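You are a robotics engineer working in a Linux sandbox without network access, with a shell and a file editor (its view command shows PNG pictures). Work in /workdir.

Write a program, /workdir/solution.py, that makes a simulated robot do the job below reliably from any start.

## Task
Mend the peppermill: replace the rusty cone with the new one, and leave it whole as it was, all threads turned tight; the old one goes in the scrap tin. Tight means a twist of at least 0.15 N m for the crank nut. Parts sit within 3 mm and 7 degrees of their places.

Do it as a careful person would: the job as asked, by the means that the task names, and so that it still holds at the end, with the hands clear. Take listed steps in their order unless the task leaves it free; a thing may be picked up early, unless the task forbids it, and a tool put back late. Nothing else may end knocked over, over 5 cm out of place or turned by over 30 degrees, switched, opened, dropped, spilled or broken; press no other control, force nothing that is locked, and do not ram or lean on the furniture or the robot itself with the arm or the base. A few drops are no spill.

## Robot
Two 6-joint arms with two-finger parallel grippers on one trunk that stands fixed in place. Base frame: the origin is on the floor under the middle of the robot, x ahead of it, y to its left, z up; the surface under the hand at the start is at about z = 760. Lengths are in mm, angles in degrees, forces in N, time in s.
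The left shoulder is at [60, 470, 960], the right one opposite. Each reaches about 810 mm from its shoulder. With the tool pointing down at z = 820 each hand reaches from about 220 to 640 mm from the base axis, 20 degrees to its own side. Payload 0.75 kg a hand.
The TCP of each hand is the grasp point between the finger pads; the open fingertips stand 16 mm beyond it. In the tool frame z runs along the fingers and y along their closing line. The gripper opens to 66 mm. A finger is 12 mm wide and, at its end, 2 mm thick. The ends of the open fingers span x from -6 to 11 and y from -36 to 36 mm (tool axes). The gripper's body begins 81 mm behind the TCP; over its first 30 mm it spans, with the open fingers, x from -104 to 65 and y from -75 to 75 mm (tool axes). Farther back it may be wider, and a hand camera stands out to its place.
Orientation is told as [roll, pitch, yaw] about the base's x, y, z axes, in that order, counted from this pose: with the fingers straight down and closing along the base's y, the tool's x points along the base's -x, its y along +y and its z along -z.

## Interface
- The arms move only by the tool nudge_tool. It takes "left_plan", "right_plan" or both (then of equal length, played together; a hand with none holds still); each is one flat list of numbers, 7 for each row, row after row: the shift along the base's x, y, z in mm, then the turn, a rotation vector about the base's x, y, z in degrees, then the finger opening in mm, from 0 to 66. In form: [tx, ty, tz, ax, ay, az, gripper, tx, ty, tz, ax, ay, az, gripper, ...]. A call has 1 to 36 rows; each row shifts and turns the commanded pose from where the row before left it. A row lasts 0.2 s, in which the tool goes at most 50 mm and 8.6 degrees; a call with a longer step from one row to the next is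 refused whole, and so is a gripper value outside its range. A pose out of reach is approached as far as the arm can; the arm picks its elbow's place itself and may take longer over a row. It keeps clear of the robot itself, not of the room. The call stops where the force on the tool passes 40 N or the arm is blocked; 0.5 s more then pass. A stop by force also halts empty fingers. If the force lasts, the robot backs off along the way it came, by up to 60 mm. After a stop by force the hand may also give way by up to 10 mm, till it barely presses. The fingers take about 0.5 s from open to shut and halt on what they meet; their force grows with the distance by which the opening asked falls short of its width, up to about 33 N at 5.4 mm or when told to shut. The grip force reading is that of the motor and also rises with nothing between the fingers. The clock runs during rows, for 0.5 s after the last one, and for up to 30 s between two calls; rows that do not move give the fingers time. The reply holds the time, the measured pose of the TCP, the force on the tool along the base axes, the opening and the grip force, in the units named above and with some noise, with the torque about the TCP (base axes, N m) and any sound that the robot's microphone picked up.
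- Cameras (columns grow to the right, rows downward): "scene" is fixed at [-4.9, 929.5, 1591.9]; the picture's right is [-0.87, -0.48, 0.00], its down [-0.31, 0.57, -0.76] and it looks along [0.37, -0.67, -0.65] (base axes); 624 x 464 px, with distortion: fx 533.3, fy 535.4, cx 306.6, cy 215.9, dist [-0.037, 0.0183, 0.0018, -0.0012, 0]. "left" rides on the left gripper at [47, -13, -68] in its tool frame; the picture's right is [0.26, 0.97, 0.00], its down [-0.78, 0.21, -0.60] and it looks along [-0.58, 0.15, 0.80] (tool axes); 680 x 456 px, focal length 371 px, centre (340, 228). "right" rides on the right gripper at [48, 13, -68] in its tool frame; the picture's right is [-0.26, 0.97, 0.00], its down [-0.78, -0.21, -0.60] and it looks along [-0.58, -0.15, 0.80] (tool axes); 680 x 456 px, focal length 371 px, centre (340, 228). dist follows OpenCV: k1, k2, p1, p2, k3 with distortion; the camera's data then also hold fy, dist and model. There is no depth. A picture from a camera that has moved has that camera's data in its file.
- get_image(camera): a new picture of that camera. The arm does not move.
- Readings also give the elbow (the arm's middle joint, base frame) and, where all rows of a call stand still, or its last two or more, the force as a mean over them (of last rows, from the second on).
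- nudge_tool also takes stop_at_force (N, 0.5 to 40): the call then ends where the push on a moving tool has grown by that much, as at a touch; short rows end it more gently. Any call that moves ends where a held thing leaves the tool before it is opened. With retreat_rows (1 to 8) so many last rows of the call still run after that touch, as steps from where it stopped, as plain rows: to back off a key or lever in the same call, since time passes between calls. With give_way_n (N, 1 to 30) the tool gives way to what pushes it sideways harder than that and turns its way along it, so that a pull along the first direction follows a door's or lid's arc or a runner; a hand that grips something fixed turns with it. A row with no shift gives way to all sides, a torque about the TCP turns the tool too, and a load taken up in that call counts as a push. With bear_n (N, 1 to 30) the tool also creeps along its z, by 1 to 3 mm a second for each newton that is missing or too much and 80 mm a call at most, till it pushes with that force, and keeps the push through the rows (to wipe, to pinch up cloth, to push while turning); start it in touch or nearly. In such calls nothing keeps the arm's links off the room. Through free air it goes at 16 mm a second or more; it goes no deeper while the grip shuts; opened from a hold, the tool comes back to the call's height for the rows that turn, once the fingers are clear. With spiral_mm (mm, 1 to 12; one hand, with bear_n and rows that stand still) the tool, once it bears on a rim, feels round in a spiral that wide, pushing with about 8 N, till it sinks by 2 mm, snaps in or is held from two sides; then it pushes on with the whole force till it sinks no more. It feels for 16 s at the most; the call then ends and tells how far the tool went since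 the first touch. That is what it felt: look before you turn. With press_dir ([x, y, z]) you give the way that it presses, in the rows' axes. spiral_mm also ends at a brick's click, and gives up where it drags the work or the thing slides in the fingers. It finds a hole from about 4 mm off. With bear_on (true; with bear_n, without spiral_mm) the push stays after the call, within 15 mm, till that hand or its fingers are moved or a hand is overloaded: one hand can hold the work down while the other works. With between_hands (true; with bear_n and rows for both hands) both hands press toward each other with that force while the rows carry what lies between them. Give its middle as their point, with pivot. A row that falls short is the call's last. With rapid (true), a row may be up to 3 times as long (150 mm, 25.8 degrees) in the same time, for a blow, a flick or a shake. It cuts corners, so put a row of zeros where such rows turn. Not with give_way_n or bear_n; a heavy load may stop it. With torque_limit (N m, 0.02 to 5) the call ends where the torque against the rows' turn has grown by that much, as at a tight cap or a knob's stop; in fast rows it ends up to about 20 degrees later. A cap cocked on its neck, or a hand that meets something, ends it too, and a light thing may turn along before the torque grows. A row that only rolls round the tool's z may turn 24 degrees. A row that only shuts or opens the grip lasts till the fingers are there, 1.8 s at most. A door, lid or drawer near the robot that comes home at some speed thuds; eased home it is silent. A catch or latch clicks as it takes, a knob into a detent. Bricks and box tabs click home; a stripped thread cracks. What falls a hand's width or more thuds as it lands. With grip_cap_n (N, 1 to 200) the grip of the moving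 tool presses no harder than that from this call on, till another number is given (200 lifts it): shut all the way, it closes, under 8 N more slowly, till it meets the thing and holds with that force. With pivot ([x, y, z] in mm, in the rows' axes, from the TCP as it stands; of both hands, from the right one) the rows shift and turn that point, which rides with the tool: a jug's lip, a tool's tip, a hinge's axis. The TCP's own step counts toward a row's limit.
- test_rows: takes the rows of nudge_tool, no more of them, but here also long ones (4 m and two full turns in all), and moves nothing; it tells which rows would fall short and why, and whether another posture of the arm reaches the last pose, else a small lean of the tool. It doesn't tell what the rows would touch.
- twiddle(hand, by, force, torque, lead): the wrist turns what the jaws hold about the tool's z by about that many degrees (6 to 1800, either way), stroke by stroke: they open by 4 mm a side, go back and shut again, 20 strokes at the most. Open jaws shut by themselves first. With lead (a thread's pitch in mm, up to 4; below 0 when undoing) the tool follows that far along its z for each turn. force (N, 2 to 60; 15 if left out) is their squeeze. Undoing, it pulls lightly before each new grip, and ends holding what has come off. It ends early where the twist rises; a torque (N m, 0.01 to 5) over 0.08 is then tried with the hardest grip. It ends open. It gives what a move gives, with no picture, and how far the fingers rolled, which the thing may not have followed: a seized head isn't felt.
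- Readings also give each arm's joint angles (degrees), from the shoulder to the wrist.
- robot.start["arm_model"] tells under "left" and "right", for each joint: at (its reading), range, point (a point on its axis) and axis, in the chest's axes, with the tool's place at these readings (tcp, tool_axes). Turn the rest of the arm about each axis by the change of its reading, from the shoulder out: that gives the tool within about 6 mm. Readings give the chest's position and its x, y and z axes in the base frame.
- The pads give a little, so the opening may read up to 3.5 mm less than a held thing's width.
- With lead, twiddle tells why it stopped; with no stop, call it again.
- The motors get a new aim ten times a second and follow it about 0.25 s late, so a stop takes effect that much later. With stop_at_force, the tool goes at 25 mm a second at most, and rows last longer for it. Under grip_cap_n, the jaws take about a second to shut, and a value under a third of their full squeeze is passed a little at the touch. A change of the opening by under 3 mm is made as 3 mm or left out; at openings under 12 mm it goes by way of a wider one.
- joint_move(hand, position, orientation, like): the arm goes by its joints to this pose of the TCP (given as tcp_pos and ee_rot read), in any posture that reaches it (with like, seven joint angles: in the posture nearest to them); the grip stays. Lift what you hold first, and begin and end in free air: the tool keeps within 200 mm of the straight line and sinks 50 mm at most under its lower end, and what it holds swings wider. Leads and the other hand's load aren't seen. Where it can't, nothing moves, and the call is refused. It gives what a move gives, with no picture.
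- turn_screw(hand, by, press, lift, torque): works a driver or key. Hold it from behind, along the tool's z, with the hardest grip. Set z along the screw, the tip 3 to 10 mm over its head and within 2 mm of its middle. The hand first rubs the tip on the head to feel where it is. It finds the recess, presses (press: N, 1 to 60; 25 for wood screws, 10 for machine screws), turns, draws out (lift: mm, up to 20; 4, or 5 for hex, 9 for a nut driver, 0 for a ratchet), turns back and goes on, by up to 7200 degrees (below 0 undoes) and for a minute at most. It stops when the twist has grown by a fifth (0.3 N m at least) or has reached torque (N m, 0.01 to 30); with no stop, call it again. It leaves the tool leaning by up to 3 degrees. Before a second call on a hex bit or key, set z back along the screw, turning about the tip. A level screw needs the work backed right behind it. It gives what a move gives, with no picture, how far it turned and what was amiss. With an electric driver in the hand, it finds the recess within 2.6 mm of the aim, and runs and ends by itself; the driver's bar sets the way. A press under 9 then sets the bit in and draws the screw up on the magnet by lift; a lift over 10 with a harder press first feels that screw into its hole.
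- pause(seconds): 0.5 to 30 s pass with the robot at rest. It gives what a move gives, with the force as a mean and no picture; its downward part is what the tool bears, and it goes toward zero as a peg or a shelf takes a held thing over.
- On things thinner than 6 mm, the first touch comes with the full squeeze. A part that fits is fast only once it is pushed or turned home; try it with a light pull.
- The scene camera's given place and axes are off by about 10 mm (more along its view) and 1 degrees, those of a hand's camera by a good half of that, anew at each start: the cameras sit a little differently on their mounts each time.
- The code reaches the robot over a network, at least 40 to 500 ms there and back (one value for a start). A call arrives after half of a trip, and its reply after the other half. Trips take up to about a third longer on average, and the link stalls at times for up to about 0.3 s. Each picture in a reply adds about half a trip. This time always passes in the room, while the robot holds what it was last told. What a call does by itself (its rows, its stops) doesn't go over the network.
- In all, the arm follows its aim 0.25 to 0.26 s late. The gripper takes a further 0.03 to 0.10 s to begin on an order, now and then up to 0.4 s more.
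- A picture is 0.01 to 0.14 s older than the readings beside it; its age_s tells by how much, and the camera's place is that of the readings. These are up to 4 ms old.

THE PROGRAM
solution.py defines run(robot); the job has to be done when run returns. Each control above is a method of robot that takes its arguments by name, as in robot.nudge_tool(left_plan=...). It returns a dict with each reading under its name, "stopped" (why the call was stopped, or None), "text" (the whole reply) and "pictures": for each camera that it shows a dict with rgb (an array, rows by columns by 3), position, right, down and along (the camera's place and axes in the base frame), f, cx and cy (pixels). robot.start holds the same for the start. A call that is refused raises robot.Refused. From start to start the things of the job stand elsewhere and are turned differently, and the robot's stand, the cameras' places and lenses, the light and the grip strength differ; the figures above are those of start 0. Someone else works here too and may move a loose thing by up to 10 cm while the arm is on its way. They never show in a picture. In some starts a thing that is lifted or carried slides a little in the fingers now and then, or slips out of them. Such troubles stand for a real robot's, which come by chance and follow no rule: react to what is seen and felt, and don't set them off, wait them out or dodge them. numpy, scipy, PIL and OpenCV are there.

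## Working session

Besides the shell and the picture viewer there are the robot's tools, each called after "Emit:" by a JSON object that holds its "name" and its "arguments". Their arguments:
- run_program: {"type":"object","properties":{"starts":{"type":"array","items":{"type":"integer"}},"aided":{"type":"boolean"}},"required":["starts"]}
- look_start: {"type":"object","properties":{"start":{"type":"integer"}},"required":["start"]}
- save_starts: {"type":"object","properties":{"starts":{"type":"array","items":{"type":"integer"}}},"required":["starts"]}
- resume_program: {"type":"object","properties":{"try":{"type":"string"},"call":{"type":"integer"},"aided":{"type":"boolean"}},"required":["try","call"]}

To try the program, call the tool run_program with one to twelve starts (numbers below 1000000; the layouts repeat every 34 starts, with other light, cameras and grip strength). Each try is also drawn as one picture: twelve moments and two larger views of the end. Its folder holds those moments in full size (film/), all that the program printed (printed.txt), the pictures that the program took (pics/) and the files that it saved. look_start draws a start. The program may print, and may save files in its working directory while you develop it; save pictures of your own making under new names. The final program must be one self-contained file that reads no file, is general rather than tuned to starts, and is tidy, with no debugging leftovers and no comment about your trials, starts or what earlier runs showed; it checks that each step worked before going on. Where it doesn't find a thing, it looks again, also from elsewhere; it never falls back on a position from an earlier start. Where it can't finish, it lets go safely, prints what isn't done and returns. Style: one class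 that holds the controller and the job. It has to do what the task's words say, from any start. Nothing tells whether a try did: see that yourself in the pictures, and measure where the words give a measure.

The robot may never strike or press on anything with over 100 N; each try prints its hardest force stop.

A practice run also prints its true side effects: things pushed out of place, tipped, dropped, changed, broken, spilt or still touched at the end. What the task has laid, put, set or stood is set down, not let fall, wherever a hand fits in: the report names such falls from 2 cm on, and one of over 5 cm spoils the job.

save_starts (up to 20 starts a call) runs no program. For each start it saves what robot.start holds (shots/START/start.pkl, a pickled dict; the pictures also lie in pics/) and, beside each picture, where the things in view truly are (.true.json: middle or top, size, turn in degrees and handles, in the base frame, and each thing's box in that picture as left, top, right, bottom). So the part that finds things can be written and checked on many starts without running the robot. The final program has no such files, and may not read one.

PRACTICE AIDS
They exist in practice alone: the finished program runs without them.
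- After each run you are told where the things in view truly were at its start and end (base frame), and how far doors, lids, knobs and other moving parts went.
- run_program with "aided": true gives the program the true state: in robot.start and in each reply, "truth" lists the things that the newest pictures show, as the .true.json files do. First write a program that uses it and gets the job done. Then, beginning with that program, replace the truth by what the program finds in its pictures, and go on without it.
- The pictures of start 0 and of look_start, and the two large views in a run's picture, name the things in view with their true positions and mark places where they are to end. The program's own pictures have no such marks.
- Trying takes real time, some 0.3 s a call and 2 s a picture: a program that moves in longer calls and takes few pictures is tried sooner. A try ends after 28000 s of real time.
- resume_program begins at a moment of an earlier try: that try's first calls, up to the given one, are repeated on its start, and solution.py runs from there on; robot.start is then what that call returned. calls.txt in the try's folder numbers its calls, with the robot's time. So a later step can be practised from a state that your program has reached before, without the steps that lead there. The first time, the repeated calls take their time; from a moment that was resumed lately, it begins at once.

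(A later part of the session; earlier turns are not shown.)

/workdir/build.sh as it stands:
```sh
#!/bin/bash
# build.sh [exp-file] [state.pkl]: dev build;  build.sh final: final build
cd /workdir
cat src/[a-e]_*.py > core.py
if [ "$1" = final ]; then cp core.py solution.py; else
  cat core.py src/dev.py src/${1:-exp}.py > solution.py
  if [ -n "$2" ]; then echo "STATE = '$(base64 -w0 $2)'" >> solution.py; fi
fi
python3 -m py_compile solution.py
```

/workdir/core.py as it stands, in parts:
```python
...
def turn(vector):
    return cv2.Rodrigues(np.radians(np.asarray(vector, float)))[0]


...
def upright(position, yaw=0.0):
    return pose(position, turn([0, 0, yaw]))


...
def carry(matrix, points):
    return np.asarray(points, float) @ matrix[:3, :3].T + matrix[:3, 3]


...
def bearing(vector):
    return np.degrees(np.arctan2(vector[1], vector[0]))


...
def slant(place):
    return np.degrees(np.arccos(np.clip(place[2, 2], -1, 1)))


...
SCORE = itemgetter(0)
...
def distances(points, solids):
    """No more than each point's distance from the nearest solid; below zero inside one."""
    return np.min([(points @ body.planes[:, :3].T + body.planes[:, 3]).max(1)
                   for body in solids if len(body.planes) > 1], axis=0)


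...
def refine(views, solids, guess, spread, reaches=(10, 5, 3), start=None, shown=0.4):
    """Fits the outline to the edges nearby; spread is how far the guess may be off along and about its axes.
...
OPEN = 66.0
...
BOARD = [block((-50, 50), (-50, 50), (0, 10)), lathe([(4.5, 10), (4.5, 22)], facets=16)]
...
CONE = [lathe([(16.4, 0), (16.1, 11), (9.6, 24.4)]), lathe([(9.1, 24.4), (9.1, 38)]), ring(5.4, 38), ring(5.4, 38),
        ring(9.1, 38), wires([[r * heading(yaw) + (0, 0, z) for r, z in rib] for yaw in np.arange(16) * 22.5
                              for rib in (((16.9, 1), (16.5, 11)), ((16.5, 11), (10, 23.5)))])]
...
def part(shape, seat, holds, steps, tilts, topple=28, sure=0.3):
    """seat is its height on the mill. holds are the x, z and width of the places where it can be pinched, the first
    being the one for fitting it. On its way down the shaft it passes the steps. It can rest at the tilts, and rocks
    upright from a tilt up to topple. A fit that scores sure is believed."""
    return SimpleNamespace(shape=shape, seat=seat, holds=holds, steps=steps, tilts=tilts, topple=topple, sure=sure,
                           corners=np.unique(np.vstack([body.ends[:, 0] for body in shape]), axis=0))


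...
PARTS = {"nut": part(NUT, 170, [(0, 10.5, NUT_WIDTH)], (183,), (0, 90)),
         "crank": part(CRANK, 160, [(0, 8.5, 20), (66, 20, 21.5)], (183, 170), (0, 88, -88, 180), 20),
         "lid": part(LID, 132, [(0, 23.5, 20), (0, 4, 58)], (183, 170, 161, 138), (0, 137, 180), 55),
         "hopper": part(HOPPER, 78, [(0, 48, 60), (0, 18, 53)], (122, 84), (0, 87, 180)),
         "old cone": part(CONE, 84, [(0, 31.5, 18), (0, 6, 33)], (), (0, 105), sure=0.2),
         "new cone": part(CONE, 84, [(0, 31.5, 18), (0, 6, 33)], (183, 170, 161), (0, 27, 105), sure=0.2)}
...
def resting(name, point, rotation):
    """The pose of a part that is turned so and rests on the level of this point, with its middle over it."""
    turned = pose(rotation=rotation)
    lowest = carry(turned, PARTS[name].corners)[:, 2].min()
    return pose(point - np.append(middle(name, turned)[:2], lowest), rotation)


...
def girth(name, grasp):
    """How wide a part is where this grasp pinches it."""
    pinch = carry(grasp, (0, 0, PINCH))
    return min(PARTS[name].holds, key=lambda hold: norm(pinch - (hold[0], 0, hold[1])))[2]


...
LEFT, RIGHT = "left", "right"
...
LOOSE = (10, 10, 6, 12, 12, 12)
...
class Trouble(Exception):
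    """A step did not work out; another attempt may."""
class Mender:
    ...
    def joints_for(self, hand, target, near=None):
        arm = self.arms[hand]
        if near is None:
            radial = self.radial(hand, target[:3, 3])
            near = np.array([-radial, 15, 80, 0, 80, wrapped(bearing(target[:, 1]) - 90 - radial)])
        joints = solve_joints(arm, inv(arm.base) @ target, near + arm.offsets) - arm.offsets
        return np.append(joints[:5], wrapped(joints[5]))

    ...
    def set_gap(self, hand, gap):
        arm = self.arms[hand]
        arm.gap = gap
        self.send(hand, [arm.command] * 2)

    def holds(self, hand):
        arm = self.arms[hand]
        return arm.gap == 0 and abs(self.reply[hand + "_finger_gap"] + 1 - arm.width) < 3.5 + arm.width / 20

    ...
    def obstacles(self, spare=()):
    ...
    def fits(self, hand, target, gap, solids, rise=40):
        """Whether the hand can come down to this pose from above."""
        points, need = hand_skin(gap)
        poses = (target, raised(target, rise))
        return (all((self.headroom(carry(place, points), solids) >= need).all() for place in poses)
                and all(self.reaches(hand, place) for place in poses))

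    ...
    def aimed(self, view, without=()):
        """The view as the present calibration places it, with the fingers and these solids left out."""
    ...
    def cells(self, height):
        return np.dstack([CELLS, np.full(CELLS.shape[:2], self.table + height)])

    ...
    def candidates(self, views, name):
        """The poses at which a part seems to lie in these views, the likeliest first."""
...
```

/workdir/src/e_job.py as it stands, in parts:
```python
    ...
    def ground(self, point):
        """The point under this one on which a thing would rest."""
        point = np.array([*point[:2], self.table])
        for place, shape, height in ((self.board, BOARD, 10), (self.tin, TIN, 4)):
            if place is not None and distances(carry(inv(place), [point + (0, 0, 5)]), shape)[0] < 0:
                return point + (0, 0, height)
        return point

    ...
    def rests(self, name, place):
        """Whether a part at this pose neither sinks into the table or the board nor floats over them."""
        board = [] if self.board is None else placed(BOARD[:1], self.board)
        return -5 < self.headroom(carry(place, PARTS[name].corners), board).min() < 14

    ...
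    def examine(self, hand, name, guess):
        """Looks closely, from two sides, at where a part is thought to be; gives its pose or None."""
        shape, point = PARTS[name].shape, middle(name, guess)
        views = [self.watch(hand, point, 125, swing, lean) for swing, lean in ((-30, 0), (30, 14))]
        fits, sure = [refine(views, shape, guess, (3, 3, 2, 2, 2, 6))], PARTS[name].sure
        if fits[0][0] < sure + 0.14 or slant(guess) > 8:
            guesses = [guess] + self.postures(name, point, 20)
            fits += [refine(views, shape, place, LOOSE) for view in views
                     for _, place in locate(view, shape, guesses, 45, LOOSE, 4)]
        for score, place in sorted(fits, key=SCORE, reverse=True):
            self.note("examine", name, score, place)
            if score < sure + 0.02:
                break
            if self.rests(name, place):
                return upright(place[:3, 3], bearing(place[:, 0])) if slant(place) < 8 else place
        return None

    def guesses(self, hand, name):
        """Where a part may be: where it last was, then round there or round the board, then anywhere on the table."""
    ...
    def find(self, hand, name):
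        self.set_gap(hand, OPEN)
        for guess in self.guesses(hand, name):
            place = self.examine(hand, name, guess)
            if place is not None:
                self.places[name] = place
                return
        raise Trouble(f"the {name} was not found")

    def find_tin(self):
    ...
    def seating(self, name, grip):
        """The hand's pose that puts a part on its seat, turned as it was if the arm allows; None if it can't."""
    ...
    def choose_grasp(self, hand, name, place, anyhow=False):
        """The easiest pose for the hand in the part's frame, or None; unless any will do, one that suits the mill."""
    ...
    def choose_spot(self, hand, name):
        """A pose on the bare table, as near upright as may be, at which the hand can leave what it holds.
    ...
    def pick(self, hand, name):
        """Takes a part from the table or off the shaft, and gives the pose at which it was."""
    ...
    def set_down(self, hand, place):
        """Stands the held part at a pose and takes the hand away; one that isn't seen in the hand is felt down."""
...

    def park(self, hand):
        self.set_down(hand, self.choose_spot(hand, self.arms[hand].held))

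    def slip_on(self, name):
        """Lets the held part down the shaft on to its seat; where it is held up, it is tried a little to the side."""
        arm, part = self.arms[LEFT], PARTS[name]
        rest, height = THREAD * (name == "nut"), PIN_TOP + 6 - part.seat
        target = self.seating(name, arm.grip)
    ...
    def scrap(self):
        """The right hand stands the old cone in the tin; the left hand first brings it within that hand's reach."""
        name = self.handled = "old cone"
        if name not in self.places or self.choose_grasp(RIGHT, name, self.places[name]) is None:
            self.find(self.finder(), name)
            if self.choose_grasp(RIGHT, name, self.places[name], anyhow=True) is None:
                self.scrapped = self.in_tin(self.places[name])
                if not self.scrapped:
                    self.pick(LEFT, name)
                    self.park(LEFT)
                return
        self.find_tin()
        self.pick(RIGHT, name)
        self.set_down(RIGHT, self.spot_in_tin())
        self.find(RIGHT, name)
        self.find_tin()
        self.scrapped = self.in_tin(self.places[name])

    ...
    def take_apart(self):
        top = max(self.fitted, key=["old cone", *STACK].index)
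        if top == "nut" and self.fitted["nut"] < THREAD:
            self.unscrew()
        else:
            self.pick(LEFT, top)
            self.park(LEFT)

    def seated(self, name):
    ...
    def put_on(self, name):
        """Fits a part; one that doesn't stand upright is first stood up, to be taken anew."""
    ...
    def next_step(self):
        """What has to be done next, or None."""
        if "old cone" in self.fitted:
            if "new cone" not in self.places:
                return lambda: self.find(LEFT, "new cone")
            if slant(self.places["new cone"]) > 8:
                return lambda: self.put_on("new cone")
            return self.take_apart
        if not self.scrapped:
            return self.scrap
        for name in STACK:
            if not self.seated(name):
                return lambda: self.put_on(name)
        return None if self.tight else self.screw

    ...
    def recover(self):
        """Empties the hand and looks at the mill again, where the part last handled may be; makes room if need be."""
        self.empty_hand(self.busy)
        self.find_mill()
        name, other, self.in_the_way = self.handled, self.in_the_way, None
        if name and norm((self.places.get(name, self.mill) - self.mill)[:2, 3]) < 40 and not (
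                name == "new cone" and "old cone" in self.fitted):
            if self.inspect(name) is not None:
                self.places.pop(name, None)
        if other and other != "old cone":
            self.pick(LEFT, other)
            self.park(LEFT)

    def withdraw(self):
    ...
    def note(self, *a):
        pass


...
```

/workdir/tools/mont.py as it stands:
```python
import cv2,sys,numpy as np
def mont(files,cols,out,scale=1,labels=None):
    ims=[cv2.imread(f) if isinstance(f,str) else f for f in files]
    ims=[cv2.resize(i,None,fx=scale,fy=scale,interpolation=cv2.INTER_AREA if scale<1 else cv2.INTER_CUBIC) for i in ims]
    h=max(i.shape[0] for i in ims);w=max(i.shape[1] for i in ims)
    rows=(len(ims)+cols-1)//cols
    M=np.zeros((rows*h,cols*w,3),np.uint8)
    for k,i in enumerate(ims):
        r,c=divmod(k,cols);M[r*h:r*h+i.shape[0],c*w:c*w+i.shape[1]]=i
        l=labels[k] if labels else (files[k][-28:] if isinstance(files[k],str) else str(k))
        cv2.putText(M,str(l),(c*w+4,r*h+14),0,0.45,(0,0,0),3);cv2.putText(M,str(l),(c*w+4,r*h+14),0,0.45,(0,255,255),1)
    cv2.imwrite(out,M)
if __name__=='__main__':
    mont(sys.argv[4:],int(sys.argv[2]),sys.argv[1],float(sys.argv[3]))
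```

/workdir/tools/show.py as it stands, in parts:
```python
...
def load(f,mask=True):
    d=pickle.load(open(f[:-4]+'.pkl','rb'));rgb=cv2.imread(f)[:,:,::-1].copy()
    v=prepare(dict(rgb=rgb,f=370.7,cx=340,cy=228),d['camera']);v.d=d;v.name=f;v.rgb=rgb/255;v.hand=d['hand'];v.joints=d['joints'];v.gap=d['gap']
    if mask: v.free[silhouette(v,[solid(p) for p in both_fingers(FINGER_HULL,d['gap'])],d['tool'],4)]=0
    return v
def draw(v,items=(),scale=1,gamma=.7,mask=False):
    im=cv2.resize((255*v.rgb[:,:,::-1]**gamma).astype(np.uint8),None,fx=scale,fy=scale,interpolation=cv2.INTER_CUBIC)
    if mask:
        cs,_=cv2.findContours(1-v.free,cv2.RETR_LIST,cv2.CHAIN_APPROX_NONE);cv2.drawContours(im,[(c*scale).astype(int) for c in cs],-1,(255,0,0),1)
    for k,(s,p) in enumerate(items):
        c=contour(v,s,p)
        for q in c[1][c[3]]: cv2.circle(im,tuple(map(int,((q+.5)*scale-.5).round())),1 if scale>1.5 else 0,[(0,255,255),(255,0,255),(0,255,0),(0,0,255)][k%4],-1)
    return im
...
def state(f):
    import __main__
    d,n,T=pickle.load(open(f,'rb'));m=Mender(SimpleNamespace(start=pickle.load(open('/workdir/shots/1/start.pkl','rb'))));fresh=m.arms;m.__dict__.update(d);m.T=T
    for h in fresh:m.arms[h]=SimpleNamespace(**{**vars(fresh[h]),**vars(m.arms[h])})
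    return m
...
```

Emit:
{"name": "run_program", "arguments": {"starts": [4,9,12,13,15,16], "aided": true}}

```text
start 4: the program ran to its end; ended at 148 s after 63 calls; force stops 0; side effects: sm cone is still touched; picture: runs/033_start4/film.png
truly, at the start (base frame, mm): peppermill middle [454.0, 97.0, 851.0], turned -77.0 degrees; new cone middle [419.0, 223.0, 774.0], turned 125.0 degrees; brass hopper middle [460.0, 98.0, 868.0], turned -77.0 degrees; hopper lid middle [460.0, 98.0, 906.0], turned -77.0 degrees; mill crank middle [467.0, 66.0, 938.0], turned -77.0 degrees; crank nut middle [460.0, 98.0, 940.0], turned -77.0 degrees; scrap top [533.0, -218.0, 764.0], turned -87.0 degrees; spares board middle [501.0, 281.0, 771.0], turned -76.0 degrees; scrap tin middle [533.0, -218.0, 772.0], turned -87.0 degrees
truly, at the end (base frame, mm): peppermill middle [454.0, 97.0, 851.0], turned -77.0 degrees; new cone middle [417.0, 225.0, 789.0], turned 126.0 degrees; hopper lid middle [460.0, 98.0, 906.0], turned -77.0 degrees; mill crank middle [467.0, 66.0, 938.0], turned -77.0 degrees; crank nut middle [460.0, 98.0, 940.0], turned -77.0 degrees; scrap top [533.0, -218.0, 764.0], turned -87.0 degrees; spares board middle [501.0, 281.0, 771.0], turned -76.0 degrees; scrap tin middle [533.0, -218.0, 772.0], turned -87.0 degrees; peppermill leaflet middle [767.0, 19.0, 893.0], turned -92.0 degrees
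truly, parts that move: nutcracker lever turns from 0 (shut) to 100 (open) degrees: 100 at the start, 100 to 100 on the way, 100 at the end
EXC

start 9: the program ran to its end; ended at 180 s after 64 calls; force stops 0; side effects: sm cone is still touched; picture: runs/033_start9/film.png
truly, at the start (base frame, mm): peppermill middle [426.0, 128.0, 851.0], turned -113.0 degrees; new cone middle [405.0, 375.0, 785.0], turned 58.0 degrees; brass hopper middle [432.0, 126.0, 868.0], turned -113.0 degrees; hopper lid middle [432.0, 126.0, 906.0], turned -113.0 degrees; mill crank middle [419.0, 95.0, 938.0], turned -113.0 degrees; crank nut middle [432.0, 126.0, 940.0], turned -113.0 degrees; scrap top [470.0, -204.0, 764.0], turned -81.0 degrees; spares board middle [458.0, 333.0, 771.0], turned -61.0 degrees; scrap tin middle [470.0, -204.0, 772.0], turned -81.0 degrees
truly, at the end (base frame, mm): peppermill middle [426.0, 128.0, 851.0], turned -113.0 degrees; new cone middle [401.0, 375.0, 799.0], turned 56.0 degrees; brass hopper middle [432.0, 126.0, 868.0], turned -113.0 degrees; hopper lid middle [432.0, 126.0, 906.0], turned -113.0 degrees; mill crank middle [419.0, 95.0, 938.0], turned -113.0 degrees; crank nut middle [432.0, 126.0, 940.0], turned -113.0 degrees; scrap top [470.0, -204.0, 764.0], turned -81.0 degrees; spares board middle [459.0, 333.0, 771.0], turned -61.0 degrees; scrap tin middle [470.0, -204.0, 772.0], turned -81.0 degrees; nutcracker middle [757.0, 443.0, 789.0], turned -83.0 degrees
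EXC

start 12: the program ran to its end; ended at 146 s after 66 calls; force stops 0; side effects: sm cone is still touched; picture: runs/033_start12/film.png
truly, at the start (base frame, mm): peppermill middle [377.0, 153.0, 851.0], turned -105.0 degrees; new cone middle [513.0, 365.0, 785.0], turned 120.0 degrees; brass hopper middle [383.0, 151.0, 868.0], turned -105.0 degrees; hopper lid middle [383.0, 151.0, 906.0], turned -105.0 degrees; mill crank middle [375.0, 119.0, 938.0], turned -105.0 degrees; crank nut middle [383.0, 151.0, 940.0], turned -105.0 degrees; scrap top [427.0, -114.0, 764.0], turned -74.0 degrees; scrap tin middle [427.0, -114.0, 772.0], turned -74.0 degrees; spares board middle [461.0, 414.0, 771.0], turned -103.0 degrees
truly, at the end (base frame, mm): peppermill middle [377.0, 153.0, 851.0], turned -105.0 degrees; new cone middle [509.0, 365.0, 799.0], turned 119.0 degrees; mill crank middle [375.0, 119.0, 938.0], turned -105.0 degrees; scrap top [427.0, -114.0, 764.0], turned -74.0 degrees; spares board middle [460.0, 414.0, 771.0], turned -103.0 degrees; peppermill leaflet middle [721.0, 179.0, 893.0], turned -91.0 degrees; scrap tin middle [427.0, -114.0, 772.0], turned -74.0 degrees
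EXC

start 13: the program ran to its end; ended at 411 s after 194 calls; force stops 0; side effects: sm cone is still touched; picture: runs/033_start13/film.png
truly, at the start (base frame, mm): peppermill middle [398.0, 151.0, 851.0], turned -104.0 degrees; new cone middle [418.0, 362.0, 789.0], turned 66.0 degrees; brass hopper middle [404.0, 150.0, 868.0], turned -104.0 degrees; hopper lid middle [404.0, 150.0, 906.0], turned -104.0 degrees; mill crank middle [396.0, 118.0, 938.0], turned -104.0 degrees; crank nut middle [404.0, 150.0, 940.0], turned -104.0 degrees; scrap top [485.0, -133.0, 764.0], turned -66.0 degrees; scrap tin middle [485.0, -133.0, 772.0], turned -66.0 degrees; spares board middle [437.0, 419.0, 771.0], turned -73.0 degrees; peppermill leaflet middle [710.0, 156.0, 893.0], turned -93.0 degrees
truly, at the end (base frame, mm): peppermill middle [398.0, 151.0, 851.0], turned -104.0 degrees; new cone middle [404.0, 151.0, 970.0], turned 178.0 degrees; brass hopper middle [404.0, 150.0, 868.0], turned -104.0 degrees; hopper lid middle [404.0, 150.0, 906.0], turned -104.0 degrees; mill crank middle [396.0, 118.0, 938.0], turned -104.0 degrees; crank nut middle [404.0, 150.0, 940.0], turned -104.0 degrees; scrap top [485.0, -133.0, 764.0], turned -66.0 degrees; peppermill leaflet middle [710.0, 156.0, 893.0], turned -93.0 degrees; spares board middle [437.0, 419.0, 771.0], turned -73.0 degrees; scrap tin middle [485.0, -133.0, 772.0], turned -66.0 degrees
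Setback: the new cone is not where it was.
Setback: the new cone is not where it was.
Setback: the new cone is not where it was.
Setback: the new cone is not where it was.
Setback: the new cone does not go down the shaft.
EXC

start 15: the program ran to its end; ended at 450 s after 207 calls; force stops 0; side effects: sm nut is still touched; picture: runs/033_start15/film.png
truly, at the start (base frame, mm): peppermill middle [387.0, 68.0, 851.0], turned -117.0 degrees; new cone middle [355.0, 406.0, 789.0], turned 167.0 degrees; brass hopper middle [392.0, 65.0, 868.0], turned -117.0 degrees; hopper lid middle [392.0, 65.0, 906.0], turned -117.0 degrees; mill crank middle [377.0, 35.0, 938.0], turned -117.0 degrees; crank nut middle [392.0, 65.0, 940.0], turned -117.0 degrees; scrap top [402.0, -136.0, 764.0], turned -93.0 degrees; scrap tin middle [402.0, -136.0, 772.0], turned -93.0 degrees; spares board middle [396.0, 401.0, 771.0], turned -124.0 degrees
truly, at the end (base frame, mm): peppermill middle [386.0, 69.0, 851.0], turned -115.0 degrees; new cone middle [355.0, 406.0, 789.0], turned 167.0 degrees; brass hopper middle [391.0, 65.0, 868.0], turned -116.0 degrees; hopper lid middle [392.0, 66.0, 906.0], turned -116.0 degrees; mill crank middle [376.0, 34.0, 934.0], turned -115.0 degrees; crank nut middle [391.0, 66.0, 966.0], turned 104.0 degrees; scrap top [402.0, -136.0, 764.0], turned -93.0 degrees; scrap tin middle [402.0, -136.0, 772.0], turned -93.0 degrees; peppermill leaflet middle [671.0, 72.0, 893.0], turned -88.0 degrees; spares board middle [396.0, 401.0, 771.0], turned -124.0 degrees
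EXC

start 16: the program ran to its end; ended at 166 s after 63 calls; force stops 0; side effects: sm cone is still touched; picture: runs/033_start16/film.png
truly, at the start (base frame, mm): peppermill middle [372.0, 113.0, 851.0], turned -121.0 degrees; new cone middle [427.0, 252.0, 784.0], turned 67.0 degrees; brass hopper middle [377.0, 110.0, 868.0], turned -121.0 degrees; hopper lid middle [377.0, 110.0, 906.0], turned -121.0 degrees; mill crank middle [360.0, 81.0, 938.0], turned -121.0 degrees; crank nut middle [377.0, 110.0, 940.0], turned -121.0 degrees; scrap top [469.0, -181.0, 764.0], turned -78.0 degrees; spares board middle [421.0, 320.0, 771.0], turned -71.0 degrees; scrap tin middle [469.0, -181.0, 772.0], turned -78.0 degrees
truly, at the end (base frame, mm): peppermill middle [372.0, 113.0, 851.0], turned -121.0 degrees; new cone middle [425.0, 252.0, 798.0], turned 68.0 degrees; brass hopper middle [377.0, 110.0, 868.0], turned -121.0 degrees; hopper lid middle [377.0, 110.0, 906.0], turned -121.0 degrees; mill crank middle [360.0, 81.0, 938.0], turned -121.0 degrees; crank nut middle [377.0, 110.0, 940.0], turned -121.0 degrees; scrap top [469.0, -181.0, 764.0], turned -78.0 degrees; spares board middle [420.0, 321.0, 771.0], turned -71.0 degrees; peppermill leaflet middle [714.0, 79.0, 893.0], turned -93.0 degrees; scrap tin middle [469.0, -181.0, 772.0], turned -78.0 degrees; nutcracker middle [723.0, 473.0, 789.0], turned -93.0 degrees
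EXC
```

```bash
cd /workdir && tail -8 runs/033_start4/log.txt; echo; cat runs/033_start13/log.txt | sed 's/  */ /g' | cut -c1-150 | head -60
```

```text
  File "solution.py", line 1298, in park
    self.set_down(hand, self.choose_spot(hand, self.arms[hand].held))
                        ~~~~~~~~~~~~~~~~^^^^^^^^^^^^^^^^^^^^^^^^^^^^
  File "solution.py", line 1190, in choose_spot
    tilts = [np.clip(lean - 42, 0, part.topple)] * (lean < part.topple + 49) + [
            ~~~~~~~~~~~~~~~~~~~~~~~~~~~~~~~~~~~~~^~~~~~~~~~~~~~~~~~~~~~~~~~~
TypeError: can't multiply sequence by non-int of type 'numpy.bool'


== saved 38 {'old cone': 0.0, 'hopper': 0.0, 'lid': 0.0, 'crank': 0.0, 'nut': 0.0}
#48 examine new cone 0.23 [402.3 393.2 777.8] yaw -161 tilt 100
== saved 48 {'old cone': 0.0, 'hopper': 0.0, 'lid': 0.0, 'crank': 0.0, 'nut': 0.0}
#53 examine new cone 0.23 [402.1 393.5 778.3] yaw -156 tilt 100
#56 hover new cone 0.11 [402.1 392.2 777.5] yaw -156 tilt 100
#56 TROUBLE the new cone is not where it was
== saved 56 
#60 mill 0.53 [-0.1 0.2 0.3 0. 0. -0. ]
== saved 60 {'old cone': 0.0, 'hopper': 0.0, 'lid': 0.0, 'crank': 0.0, 'nut': 0.0}
#65 examine new cone 0.23 [402.6 393.6 777.5] yaw -157 tilt 100
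#68 hover new cone 0.12 [403.4 392.6 775.9] yaw -157 tilt 100
#68 TROUBLE the new cone is not where it was
== saved 68 
#72 mill 0.54 [ 0.2 0.2 0.2 -0. -0. 0. ]
== saved 72 {'old cone': 0.0, 'hopper': 0.0, 'lid': 0.0, 'crank': 0.0, 'nut': 0.0}
#77 examine new cone 0.23 [402.4 393.5 777.9] yaw -157 tilt 100
#80 hover new cone 0.13 [403.3 392.7 776.3] yaw -157 tilt 100
#80 TROUBLE the new cone is not where it was
== saved 80 
#84 mill 0.52 [ 0. 0.1 -0.2 0.1 -0. -0. ]
== saved 84 {'old cone': 0.0, 'hopper': 0.0, 'lid': 0.0, 'crank': 0.0, 'nut': 0.0}
#89 examine new cone 0.23 [402.7 393.5 777.5] yaw -157 tilt 100
#92 hover new cone 0.13 [403.1 392.6 776. ] yaw -156 tilt 100
#92 TROUBLE the new cone is not where it was
== saved 92 
#96 mill 0.53 [ 0.2 0. 0. 0. -0. -0. ]
== saved 96 {'old cone': 0.0, 'hopper': 0.0, 'lid': 0.0, 'crank': 0.0, 'nut': 0.0}
#101 examine new cone 0.22 [407.5 383.2 766.7] yaw -165 tilt 102
#101 examine new cone 0.22 [403.2 393.3 776.9] yaw -156 tilt 100
#109 examine new cone 0.33 [416.2 352.2 769.3] yaw 121 tilt 1
#112 hover new cone 0.34 [414.7 352.8 770.8] yaw 121 tilt 0
#119 closed new cone 0.00 err [-0.7 0.2 -0.7 0. 0.5 -0.1] F [0.2, -1.0, -0.5] gap 17.1
#121 grip new cone 0.36 [ 0.6 -0.7 0.9 0.2 0.5 0.6]
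#123 grip new cone 0.34 [-0.5 0.5 -0.4 0.5 0.6 -0.9]
#123 mill 0.74 [-0.4 -0.2 -0.2 -0.1 -0. -0. ]
#128 aimed new cone 0.00 err [ 0.6 -0.2 1.6 0. -0.1 -0.2] F [-7.6, 7.4, 4.1] gap 17.1
#129 lowered new cone 106.12 err [ 1.2 -1.8 106.1 -1.1 -1. -0.3] F [3.1, -3.4, 14.4] gap 17.1
#131 grip new cone 0.50 [-0.9 1.4 0.3 2.2 1.2 9.1]
#131 mill 0.73 [ 0.1 -0.5 -0.2 -0.1 -0. 0.1]
#137 aimed new cone 0.00 err [-0.1 0.6 -1.4 0.4 -0.2 -0.3] F [-1.0, 1.7, -2.4] gap 17.1
#138 lowered new cone 106.28 err [ 1. -2.8 106.3 -1.2 -1.2 -0.2] F [0.6, -1.8, 17.0] gap 17.1
#140 grip new cone 0.43 [ 0. 1.8 1.1 3.7 0.4 -0.5]
#140 mill 0.75 [ 0.1 -0.4 0.1 -0.1 0. -0.1]
#143 aimed new cone 0.00 err [ 0.3 0.4 -0. 0.1 -0.5 -0.2] F [0.2, -1.2, -0.9] gap 17.1
#144 lowered new cone 107.19 err [ 1.1 -2.7 107.2 -1.4 -1.3 -0. ] F [2.1, -2.3, 15.7] gap 17.1
#146 grip new cone 0.46 [-0.7 2. 0.1 3.5 1.2 0. ]
#146 mill 0.75 [ 0.1 -0.6 0. -0.2 -0. -0. ]
#149 aimed new cone 0.00 err [-0.2 0.3 -1.2 0.2 -0.3 0. ] F [-4.4, 3.7, -2.2] gap 17.1
#150 lowered new cone 106.70 err [ 1.8 -3.2 106.7 -1.4 -1.5 -0.1] F [2.2, -2.7, 14.9] gap 17.1
#152 grip new cone 0.42 [-1.2 3.2 0.6 6.1 2.3 0.1]
#152 mill 0.79 [-0. -0.4 0.5 -0.2 -0. 0.1]
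#159 aimed new cone 0.00 err [ 0.2 0.2 1.2 -0.3 -0.2 -0. ] F [4.1, -1.9, -0.5] gap 17.1
#160 lowered new cone 106.64 err [ 1.3 -2.6 106.6 -1.6 -1.5 0.3] F [1.7, -0.7, 14.1] gap 17.1
#162 grip new cone 0.47 [-0.4 2. 0.2 3.7 0.8 -0.3]
#162 mill 0.82 [ 0.3 -0.7 -0.1 -0.2 -0.1 -0.1]
#166 aimed new cone 0.00 err [-0.1 0.5 -0.1 -0.1 0.1 0.2] F [3.7, -3.7, -0.7] gap 17.1
#167 lowered new cone 106.34 err [ 1.6 -4. 106.3 -1.5 -1. 0.2] F [1.1, -2.6, 12.3] gap 17.1
#169 grip new cone 0.40 [-1.1 3.3 0.8 6.1 2. 0.5]
#169 mill 0.81 [ 0. -0.2 -0.2 -0.2 -0.1 -0.1]
#172 aimed new cone 0.00 err [ 0.3 -0.4 2.2 -0.5 -0.2 -0.1] F [2.2, -2.1, -1.1] gap 17.1
```

```bash
cd /workdir && ls runs/033_start13/v0[3-5]*.png runs/033_start13/v10*.png; cat > tools/t5.py <<'E'
from show import *
R='runs/033_start13/'
m=state(R+'state_48.pkl')
p=m.places['new cone']; print(p, m.board[:3,3], m.mill[:3,3])
fs=sorted(glob.glob(R+'v04*.png'))+[R+'v056.png',R+'v112.png']
mont([draw(load(f),[(CONE,p),(BOARD,m.board)]) for f in fs],3,'v/a.png')
E
python3 tools/t5.py
```

```text
runs/033_start13/v030.png
runs/033_start13/v032.png
runs/033_start13/v034.png
runs/033_start13/v036.png
runs/033_start13/v038.png
runs/033_start13/v042.png
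runs/033_start13/v044.png
runs/033_start13/v046.png
runs/033_start13/v048.png
runs/033_start13/v051.png
runs/033_start13/v053.png
runs/033_start13/v056.png
runs/033_start13/v101.png
runs/033_start13/v103.png
runs/033_start13/v105.png
runs/033_start13/v107.png
runs/033_start13/v109.png
[[ -0.92  -0.27  -0.27 402.33]
 [ -0.31   0.1    0.95 393.2 ]
 [ -0.23   0.96  -0.18 777.77]
 [  0.     0.     0.     1.  ]] [436.81 411.37 759.87] [397.16 140.59 759.87]
```

View /workdir/v/a.png

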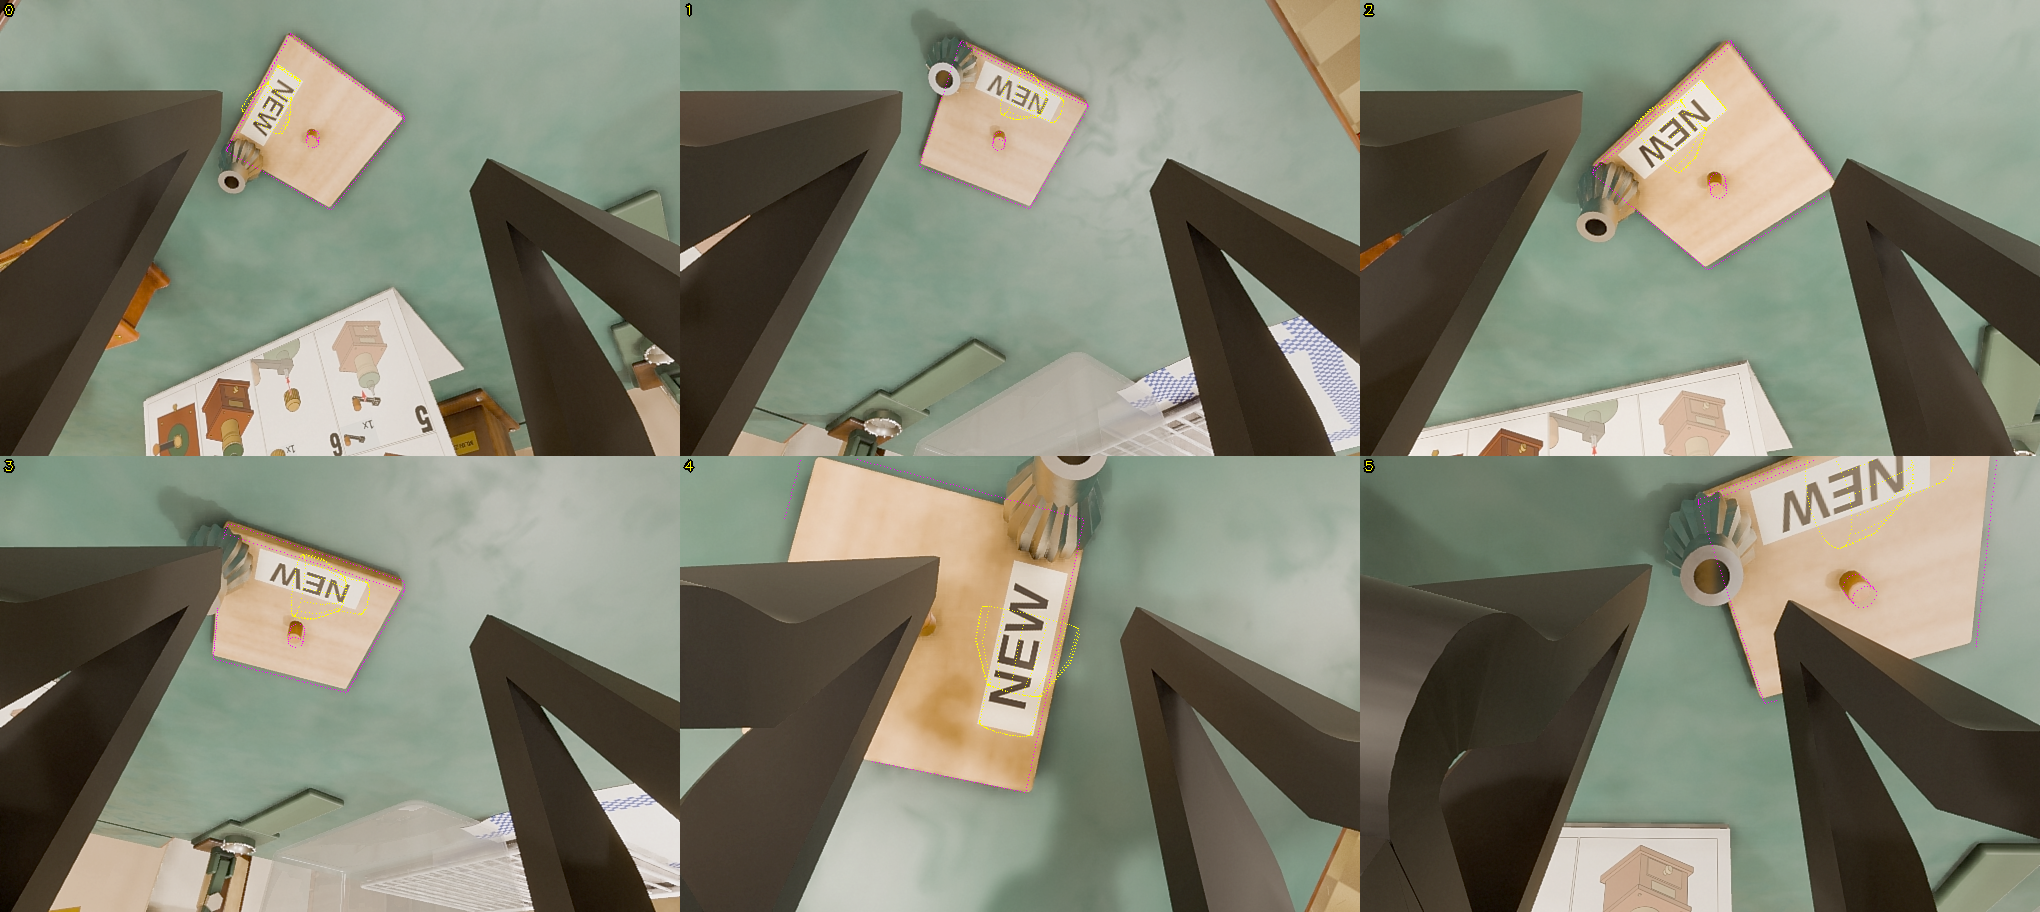

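```bash
cd /workdir && grep -h "examine" runs/03[23]*/log.txt | awk '{n=$3; s=$4; if ($4=="cone") {n=$3" "$4; s=$5}; a[n]=a[n]" "s} END {for (k in a) print k, a[k]}'; grep -h "hover" runs/03[23]*/log.txt | awk '{n=$3; s=$4; if ($4=="cone") {n=$3" "$4; s=$5}; a[n]=a[n]" "s} END {for (k in a) print "hover", k, a[k]}'; cat > tools/t5.py <<'E'
from show import *
import core
R='runs/033_start13/'
m=state(R+'state_38.pkl')
vs=[load(R+'v042.png'),load(R+'v044.png')]
o=core.refine
cs=m.candidates(vs,'new cone')
for c in cs: print(c[:3,3],slant(c),[round(o([m.aimed(v)],CONE,c,(.1,)*6,(3,))[0],2) for v in vs])
true=upright((415,352.6,770))
print(o([m.aimed(v) for v in vs],CONE,true,LOOSE)[0],[o([m.aimed(v)],CONE,true,LOOSE)[0] for v in vs])
E
python3 tools/t5.py
```

```text
new cone  0.34 0.35 0.30 0.29 0.14 0.32 0.34 0.33 0.32 0.33 0.38 0.39 0.35 0.36 0.31 0.34 0.32 0.28 0.29 0.27 0.39 0.42 0.23 0.23 0.23 0.23 0.23 0.22 0.22 0.33 0.33 0.38 0.42 0.34 0.35 0.30 0.30
old cone  0.40 0.44 0.40 0.39 0.43 0.40 0.34 0.45 0.45 0.45 0.45 0.45 0.46 0.46 0.46 0.46 0.45 0.38 0.39 0.39 0.32 0.33 0.28 0.42 0.34 0.41 0.35 0.32 0.30
nut  0.69 0.76 0.63 0.64
hopper  0.63 0.71 0.68 0.49 0.14 0.65
lid  0.51 0.63 0.62 0.49 0.49
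crank  0.57 0.55 0.54 0.43 0.43 0.38 0.38 0.37 0.32 0.28 0.06 0.16 0.26 0.30 0.24 0.24 0.22 0.23 0.27 0.13 0.28 0.10 0.28 0.24 0.22 0.25 0.29 0.30 0.16 0.28 0.17 0.32 0.27 0.22 0.17 0.28 0.20 0.33 0.30 0.23 0.35 0.26 0.25 0.26 0.12 0.30 0.28 0.18 0.28 0.27 0.23
hover new cone  0.36 0.37 0.38 0.38 0.33 0.30 0.25 0.24 0.39 0.11 0.12 0.13 0.13 0.34 0.43 0.30 0.28
hover old cone  0.37 0.40 0.41 0.41 0.42 0.41 0.40 0.39 0.39 0.41 0.40 0.41 0.41 0.41 0.42 0.42 0.36 0.45 0.35 0.39 0.37 0.37
hover nut  0.57 0.63 0.56 0.54
hover hopper  0.71 0.76 0.71 0.74 0.68
hover lid  0.68 0.70 0.71 0.65 0.59
hover crank  0.55 0.51 0.56 0.55 0.44
[403.98 394.73 777.55] 105.8290007117327 [np.float64(0.31), np.float64(0.15)]
[424.72 360.85 769.18] 17.57594447057897 [np.float64(0.21), np.float64(0.24)]
0.33559654559423624 [np.float64(0.38644076926724075), np.float64(0.3580991364745922)]
```

```bash
cd /workdir && python3 - <<'E'
import re
p='src/e_job.py'; s=open(p).read()
def rep(a,b):
    global s
    assert s.count(a)==1,(a,s.count(a)); s=s.replace(a,b)
rep('''        tilts = [np.clip(lean - 42, 0, part.topple)] * (lean < part.topple + 49) + [
            tilt for tilt in part.tilts if tilt > part.topple and abs(tilt - lean) < 55] + [lean]
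''','''        tilts = [np.clip(lean - 42, 0, part.topple)] if lean < part.topple + 49 else []
        tilts += [tilt for tilt in part.tilts if tilt > part.topple and abs(tilt - lean) < 55] + [lean]
''')
rep('''        """Looks closely, from two sides, at where a part is thought to be; gives its pose or None."""''',
'''        """Looks closely, from two sides, at where a part is thought to be; gives the best fit with its score."""''')
rep('''        fits, sure = [refine(views, shape, guess, (3, 3, 2, 2, 2, 6))], PARTS[name].sure
        if fits[0][0] < sure + 0.14 or slant(guess) > 8:
''','''        fits = [refine(views, shape, guess, (3, 3, 2, 2, 2, 6))]
        if fits[0][0] < PARTS[name].sure + 0.14 or slant(guess) > 8:
''')
rep('''        for score, place in sorted(fits, key=SCORE, reverse=True):
            self.note("examine", name, score, place)
            if score < sure + 0.02:
                break
            if self.rests(name, place):
                return upright(place[:3, 3], bearing(place[:, 0])) if slant(place) < 8 else place
        return None
''','''        score, place = max((fit for fit in fits if self.rests(name, fit[1])), key=SCORE, default=(0.0, guess))
        self.note("examine", name, score, place)
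        return score, upright(place[:3, 3], bearing(place[:, 0])) if slant(place) < 8 else place
''')
rep('''        self.set_gap(hand, OPEN)
        for guess in self.guesses(hand, name):
            place = self.examine(hand, name, guess)
            if place is not None:
                self.places[name] = place
                return
        raise Trouble(f"the {name} was not found")
''','''        """Examines one guess after the other till a fit is beyond doubt, and takes the best."""
        self.set_gap(hand, OPEN)
        score, place = 0.0, None
        for guess in self.guesses(hand, name):
            score, place = max((score, place), self.examine(hand, name, guess), key=SCORE)
            if score > 1.4 * PARTS[name].sure:
                break
        if score < 1.2 * PARTS[name].sure:
            raise Trouble(f"the {name} was not found")
        self.places[name] = place
''')
rep('''    def park(self, hand):
        self.set_down(hand, self.choose_spot(hand, self.arms[hand].held))
''','''    def park(self, hand):
        self.set_down(hand, self.choose_spot(hand, self.arms[hand].held))

    def stand_aside(self, name):
        self.pick(LEFT, name)
        self.park(LEFT)
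''')
rep('''                    self.pick(LEFT, name)
                    self.park(LEFT)
''','''                    self.stand_aside(name)
''')
rep('''            self.pick(LEFT, top)
            self.park(LEFT)
''','''            self.stand_aside(top)
''')
rep('''            self.pick(LEFT, other)
            self.park(LEFT)
''','''            self.stand_aside(other)
''')
rep('''                return lambda: self.put_on("new cone")
''','''                return lambda: self.stand_aside("new cone")
''')
open(p,'w').write(s)
E
./build.sh && cat > tools/t6.py <<'E'
# offline: for random resting poses of each part, is there a grasp, a spot, and then a fitting grasp?
from show import *
import time,sys
rng=np.random.default_rng(int(sys.argv[2]))
f=sys.argv[1]
for name in ['new cone','nut','crank','lid','hopper']:
  for tilt in PARTS[name].tilts:
    res=[]
    for k in range(int(sys.argv[3])):
        m=state(f); m.places.pop(name,None); m.fitted={}
        pts=m.cells(0)[m.room>35]; pts=pts[(norm(pts[:,:2]-m.mill[:2,3],axis=1)<260)&(pts[:,1]>40)]
        while 1:
            p=resting(name,pts[rng.integers(len(pts))],turn([0,0,rng.uniform(0,360)])@turn([tilt,0,0]))
            if distances(carry(p,PARTS[name].corners),m.obstacles()).min()>3: break
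        t=time.time(); steps=''
        for i in range(5):
            m.places[name]=p
            g=m.choose_grasp('left',name,p)
            if g is None: g=m.choose_grasp('left',name,p,True); steps+='a'
            if g is None: steps+='X'; break
            A=m.arms['left'];A.width=girth(name,g);A.grip=inv(g);m.places.pop(name)
            if slant(p)<8 and A.width==PARTS[name].holds[0][2] and m.seating(name,A.grip) is not None: steps+='ok';break
            A.held=name;A.joints=m.joints_for('left',p@g)
            try: p=m.choose_spot('left',name)
            except Trouble: steps+='S';break
            A.held=None
            if slant(p)<PARTS[name].topple+2: p=upright(m.ground(p[:3,3]),bearing(p[:,0]))
            steps+='%d,'%slant(p)
        res.append(steps+'(%.0f)'%(time.time()-t))
    print(name,tilt,*res,flush=True)
E
ls runs/032_start0/state_*; timeout 550 python3 tools/t6.py runs/032_start10/state_910.pkl 0 6
```

```text
runs/032_start0/state_1017.pkl
runs/032_start0/state_162.pkl
runs/032_start0/state_184.pkl
runs/032_start0/state_205.pkl
runs/032_start0/state_226.pkl
runs/032_start0/state_247.pkl
runs/032_start0/state_267.pkl
runs/032_start0/state_313.pkl
runs/032_start0/state_327.pkl
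runs/032_start0/state_38.pkl
runs/032_start0/state_382.pkl
runs/032_start0/state_398.pkl
runs/032_start0/state_446.pkl
runs/032_start0/state_461.pkl
runs/032_start0/state_48.pkl
runs/032_start0/state_510.pkl
runs/032_start0/state_525.pkl
runs/032_start0/state_574.pkl
runs/032_start0/state_589.pkl
runs/032_start0/state_641.pkl
runs/032_start0/state_677.pkl
runs/032_start0/state_708.pkl
runs/032_start0/state_741.pkl
runs/032_start0/state_773.pkl
runs/032_start0/state_802.pkl
new cone 0 ok(0) ok(0) ok(0) ok(0) ok(0) ok(0)
new cone 27 0,ok(0) 0,ok(0) 0,ok(0) 0,ok(0) 0,ok(0) 0,ok(0)
new cone 105 104,0,ok(0) aX(1) 0,ok(0) 0,ok(0) 104,0,ok(0) 0,ok(0)
nut 0 ok(0) ok(0) ok(0) ok(0) ok(0) ok(0)
nut 90 0,ok(0) aX(0) 0,ok(0) 89,0,ok(0) 0,ok(0) a0,ok(0)
crank 0 ok(0) a0,ok(0) a0,ok(0) a0,ok(0) ok(0) ok(0)
crank 88 0,ok(0) 0,ok(0) 87,87,0,ok(0) 87,87,0,ok(0) 0,ok(0) 0,ok(0)
crank -88 0,ok(0) 87,0,ok(0) 87,87,87,0,ok(0) aX(0) 0,ok(0) 87,87,0,ok(0)
crank 180 179,180,180,180,180,(47) 179,87,0,ok(0) 87,0,ok(0) 179,180,180,180,180,(44) 179,87,0,ok(0) 180,179,180,87,87,(29)
lid 0 ok(0) ok(0) ok(0) ok(0) ok(0) ok(0)
lid 137 136,0,ok(0) 0,ok(0) 136,136,136,136,136,(0) 136,0,ok(0) 136,136,136,136,136,(1) 136,136,136,136,136,(0)
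lid 180 136,136,136,136,136,(1) 136,136,0,ok(0) 136,136,136,136,136,(1) 136,136,0,ok(0) 136,136,136,136,136,(1) 136,136,136,136,136,(1)
hopper 0 ok(0) ok(0) ok(0) ok(0) ok(0) ok(0)
hopper 87 0,ok(0) 0,ok(0) 0,ok(0) 0,ok(0) 0,ok(0) 0,ok(0)
hopper 180 86,0,ok(0) 86,0,ok(0) 86,0,ok(0) 86,0,ok(0) 180,86,0,ok(0) 86,0,ok(0)
```

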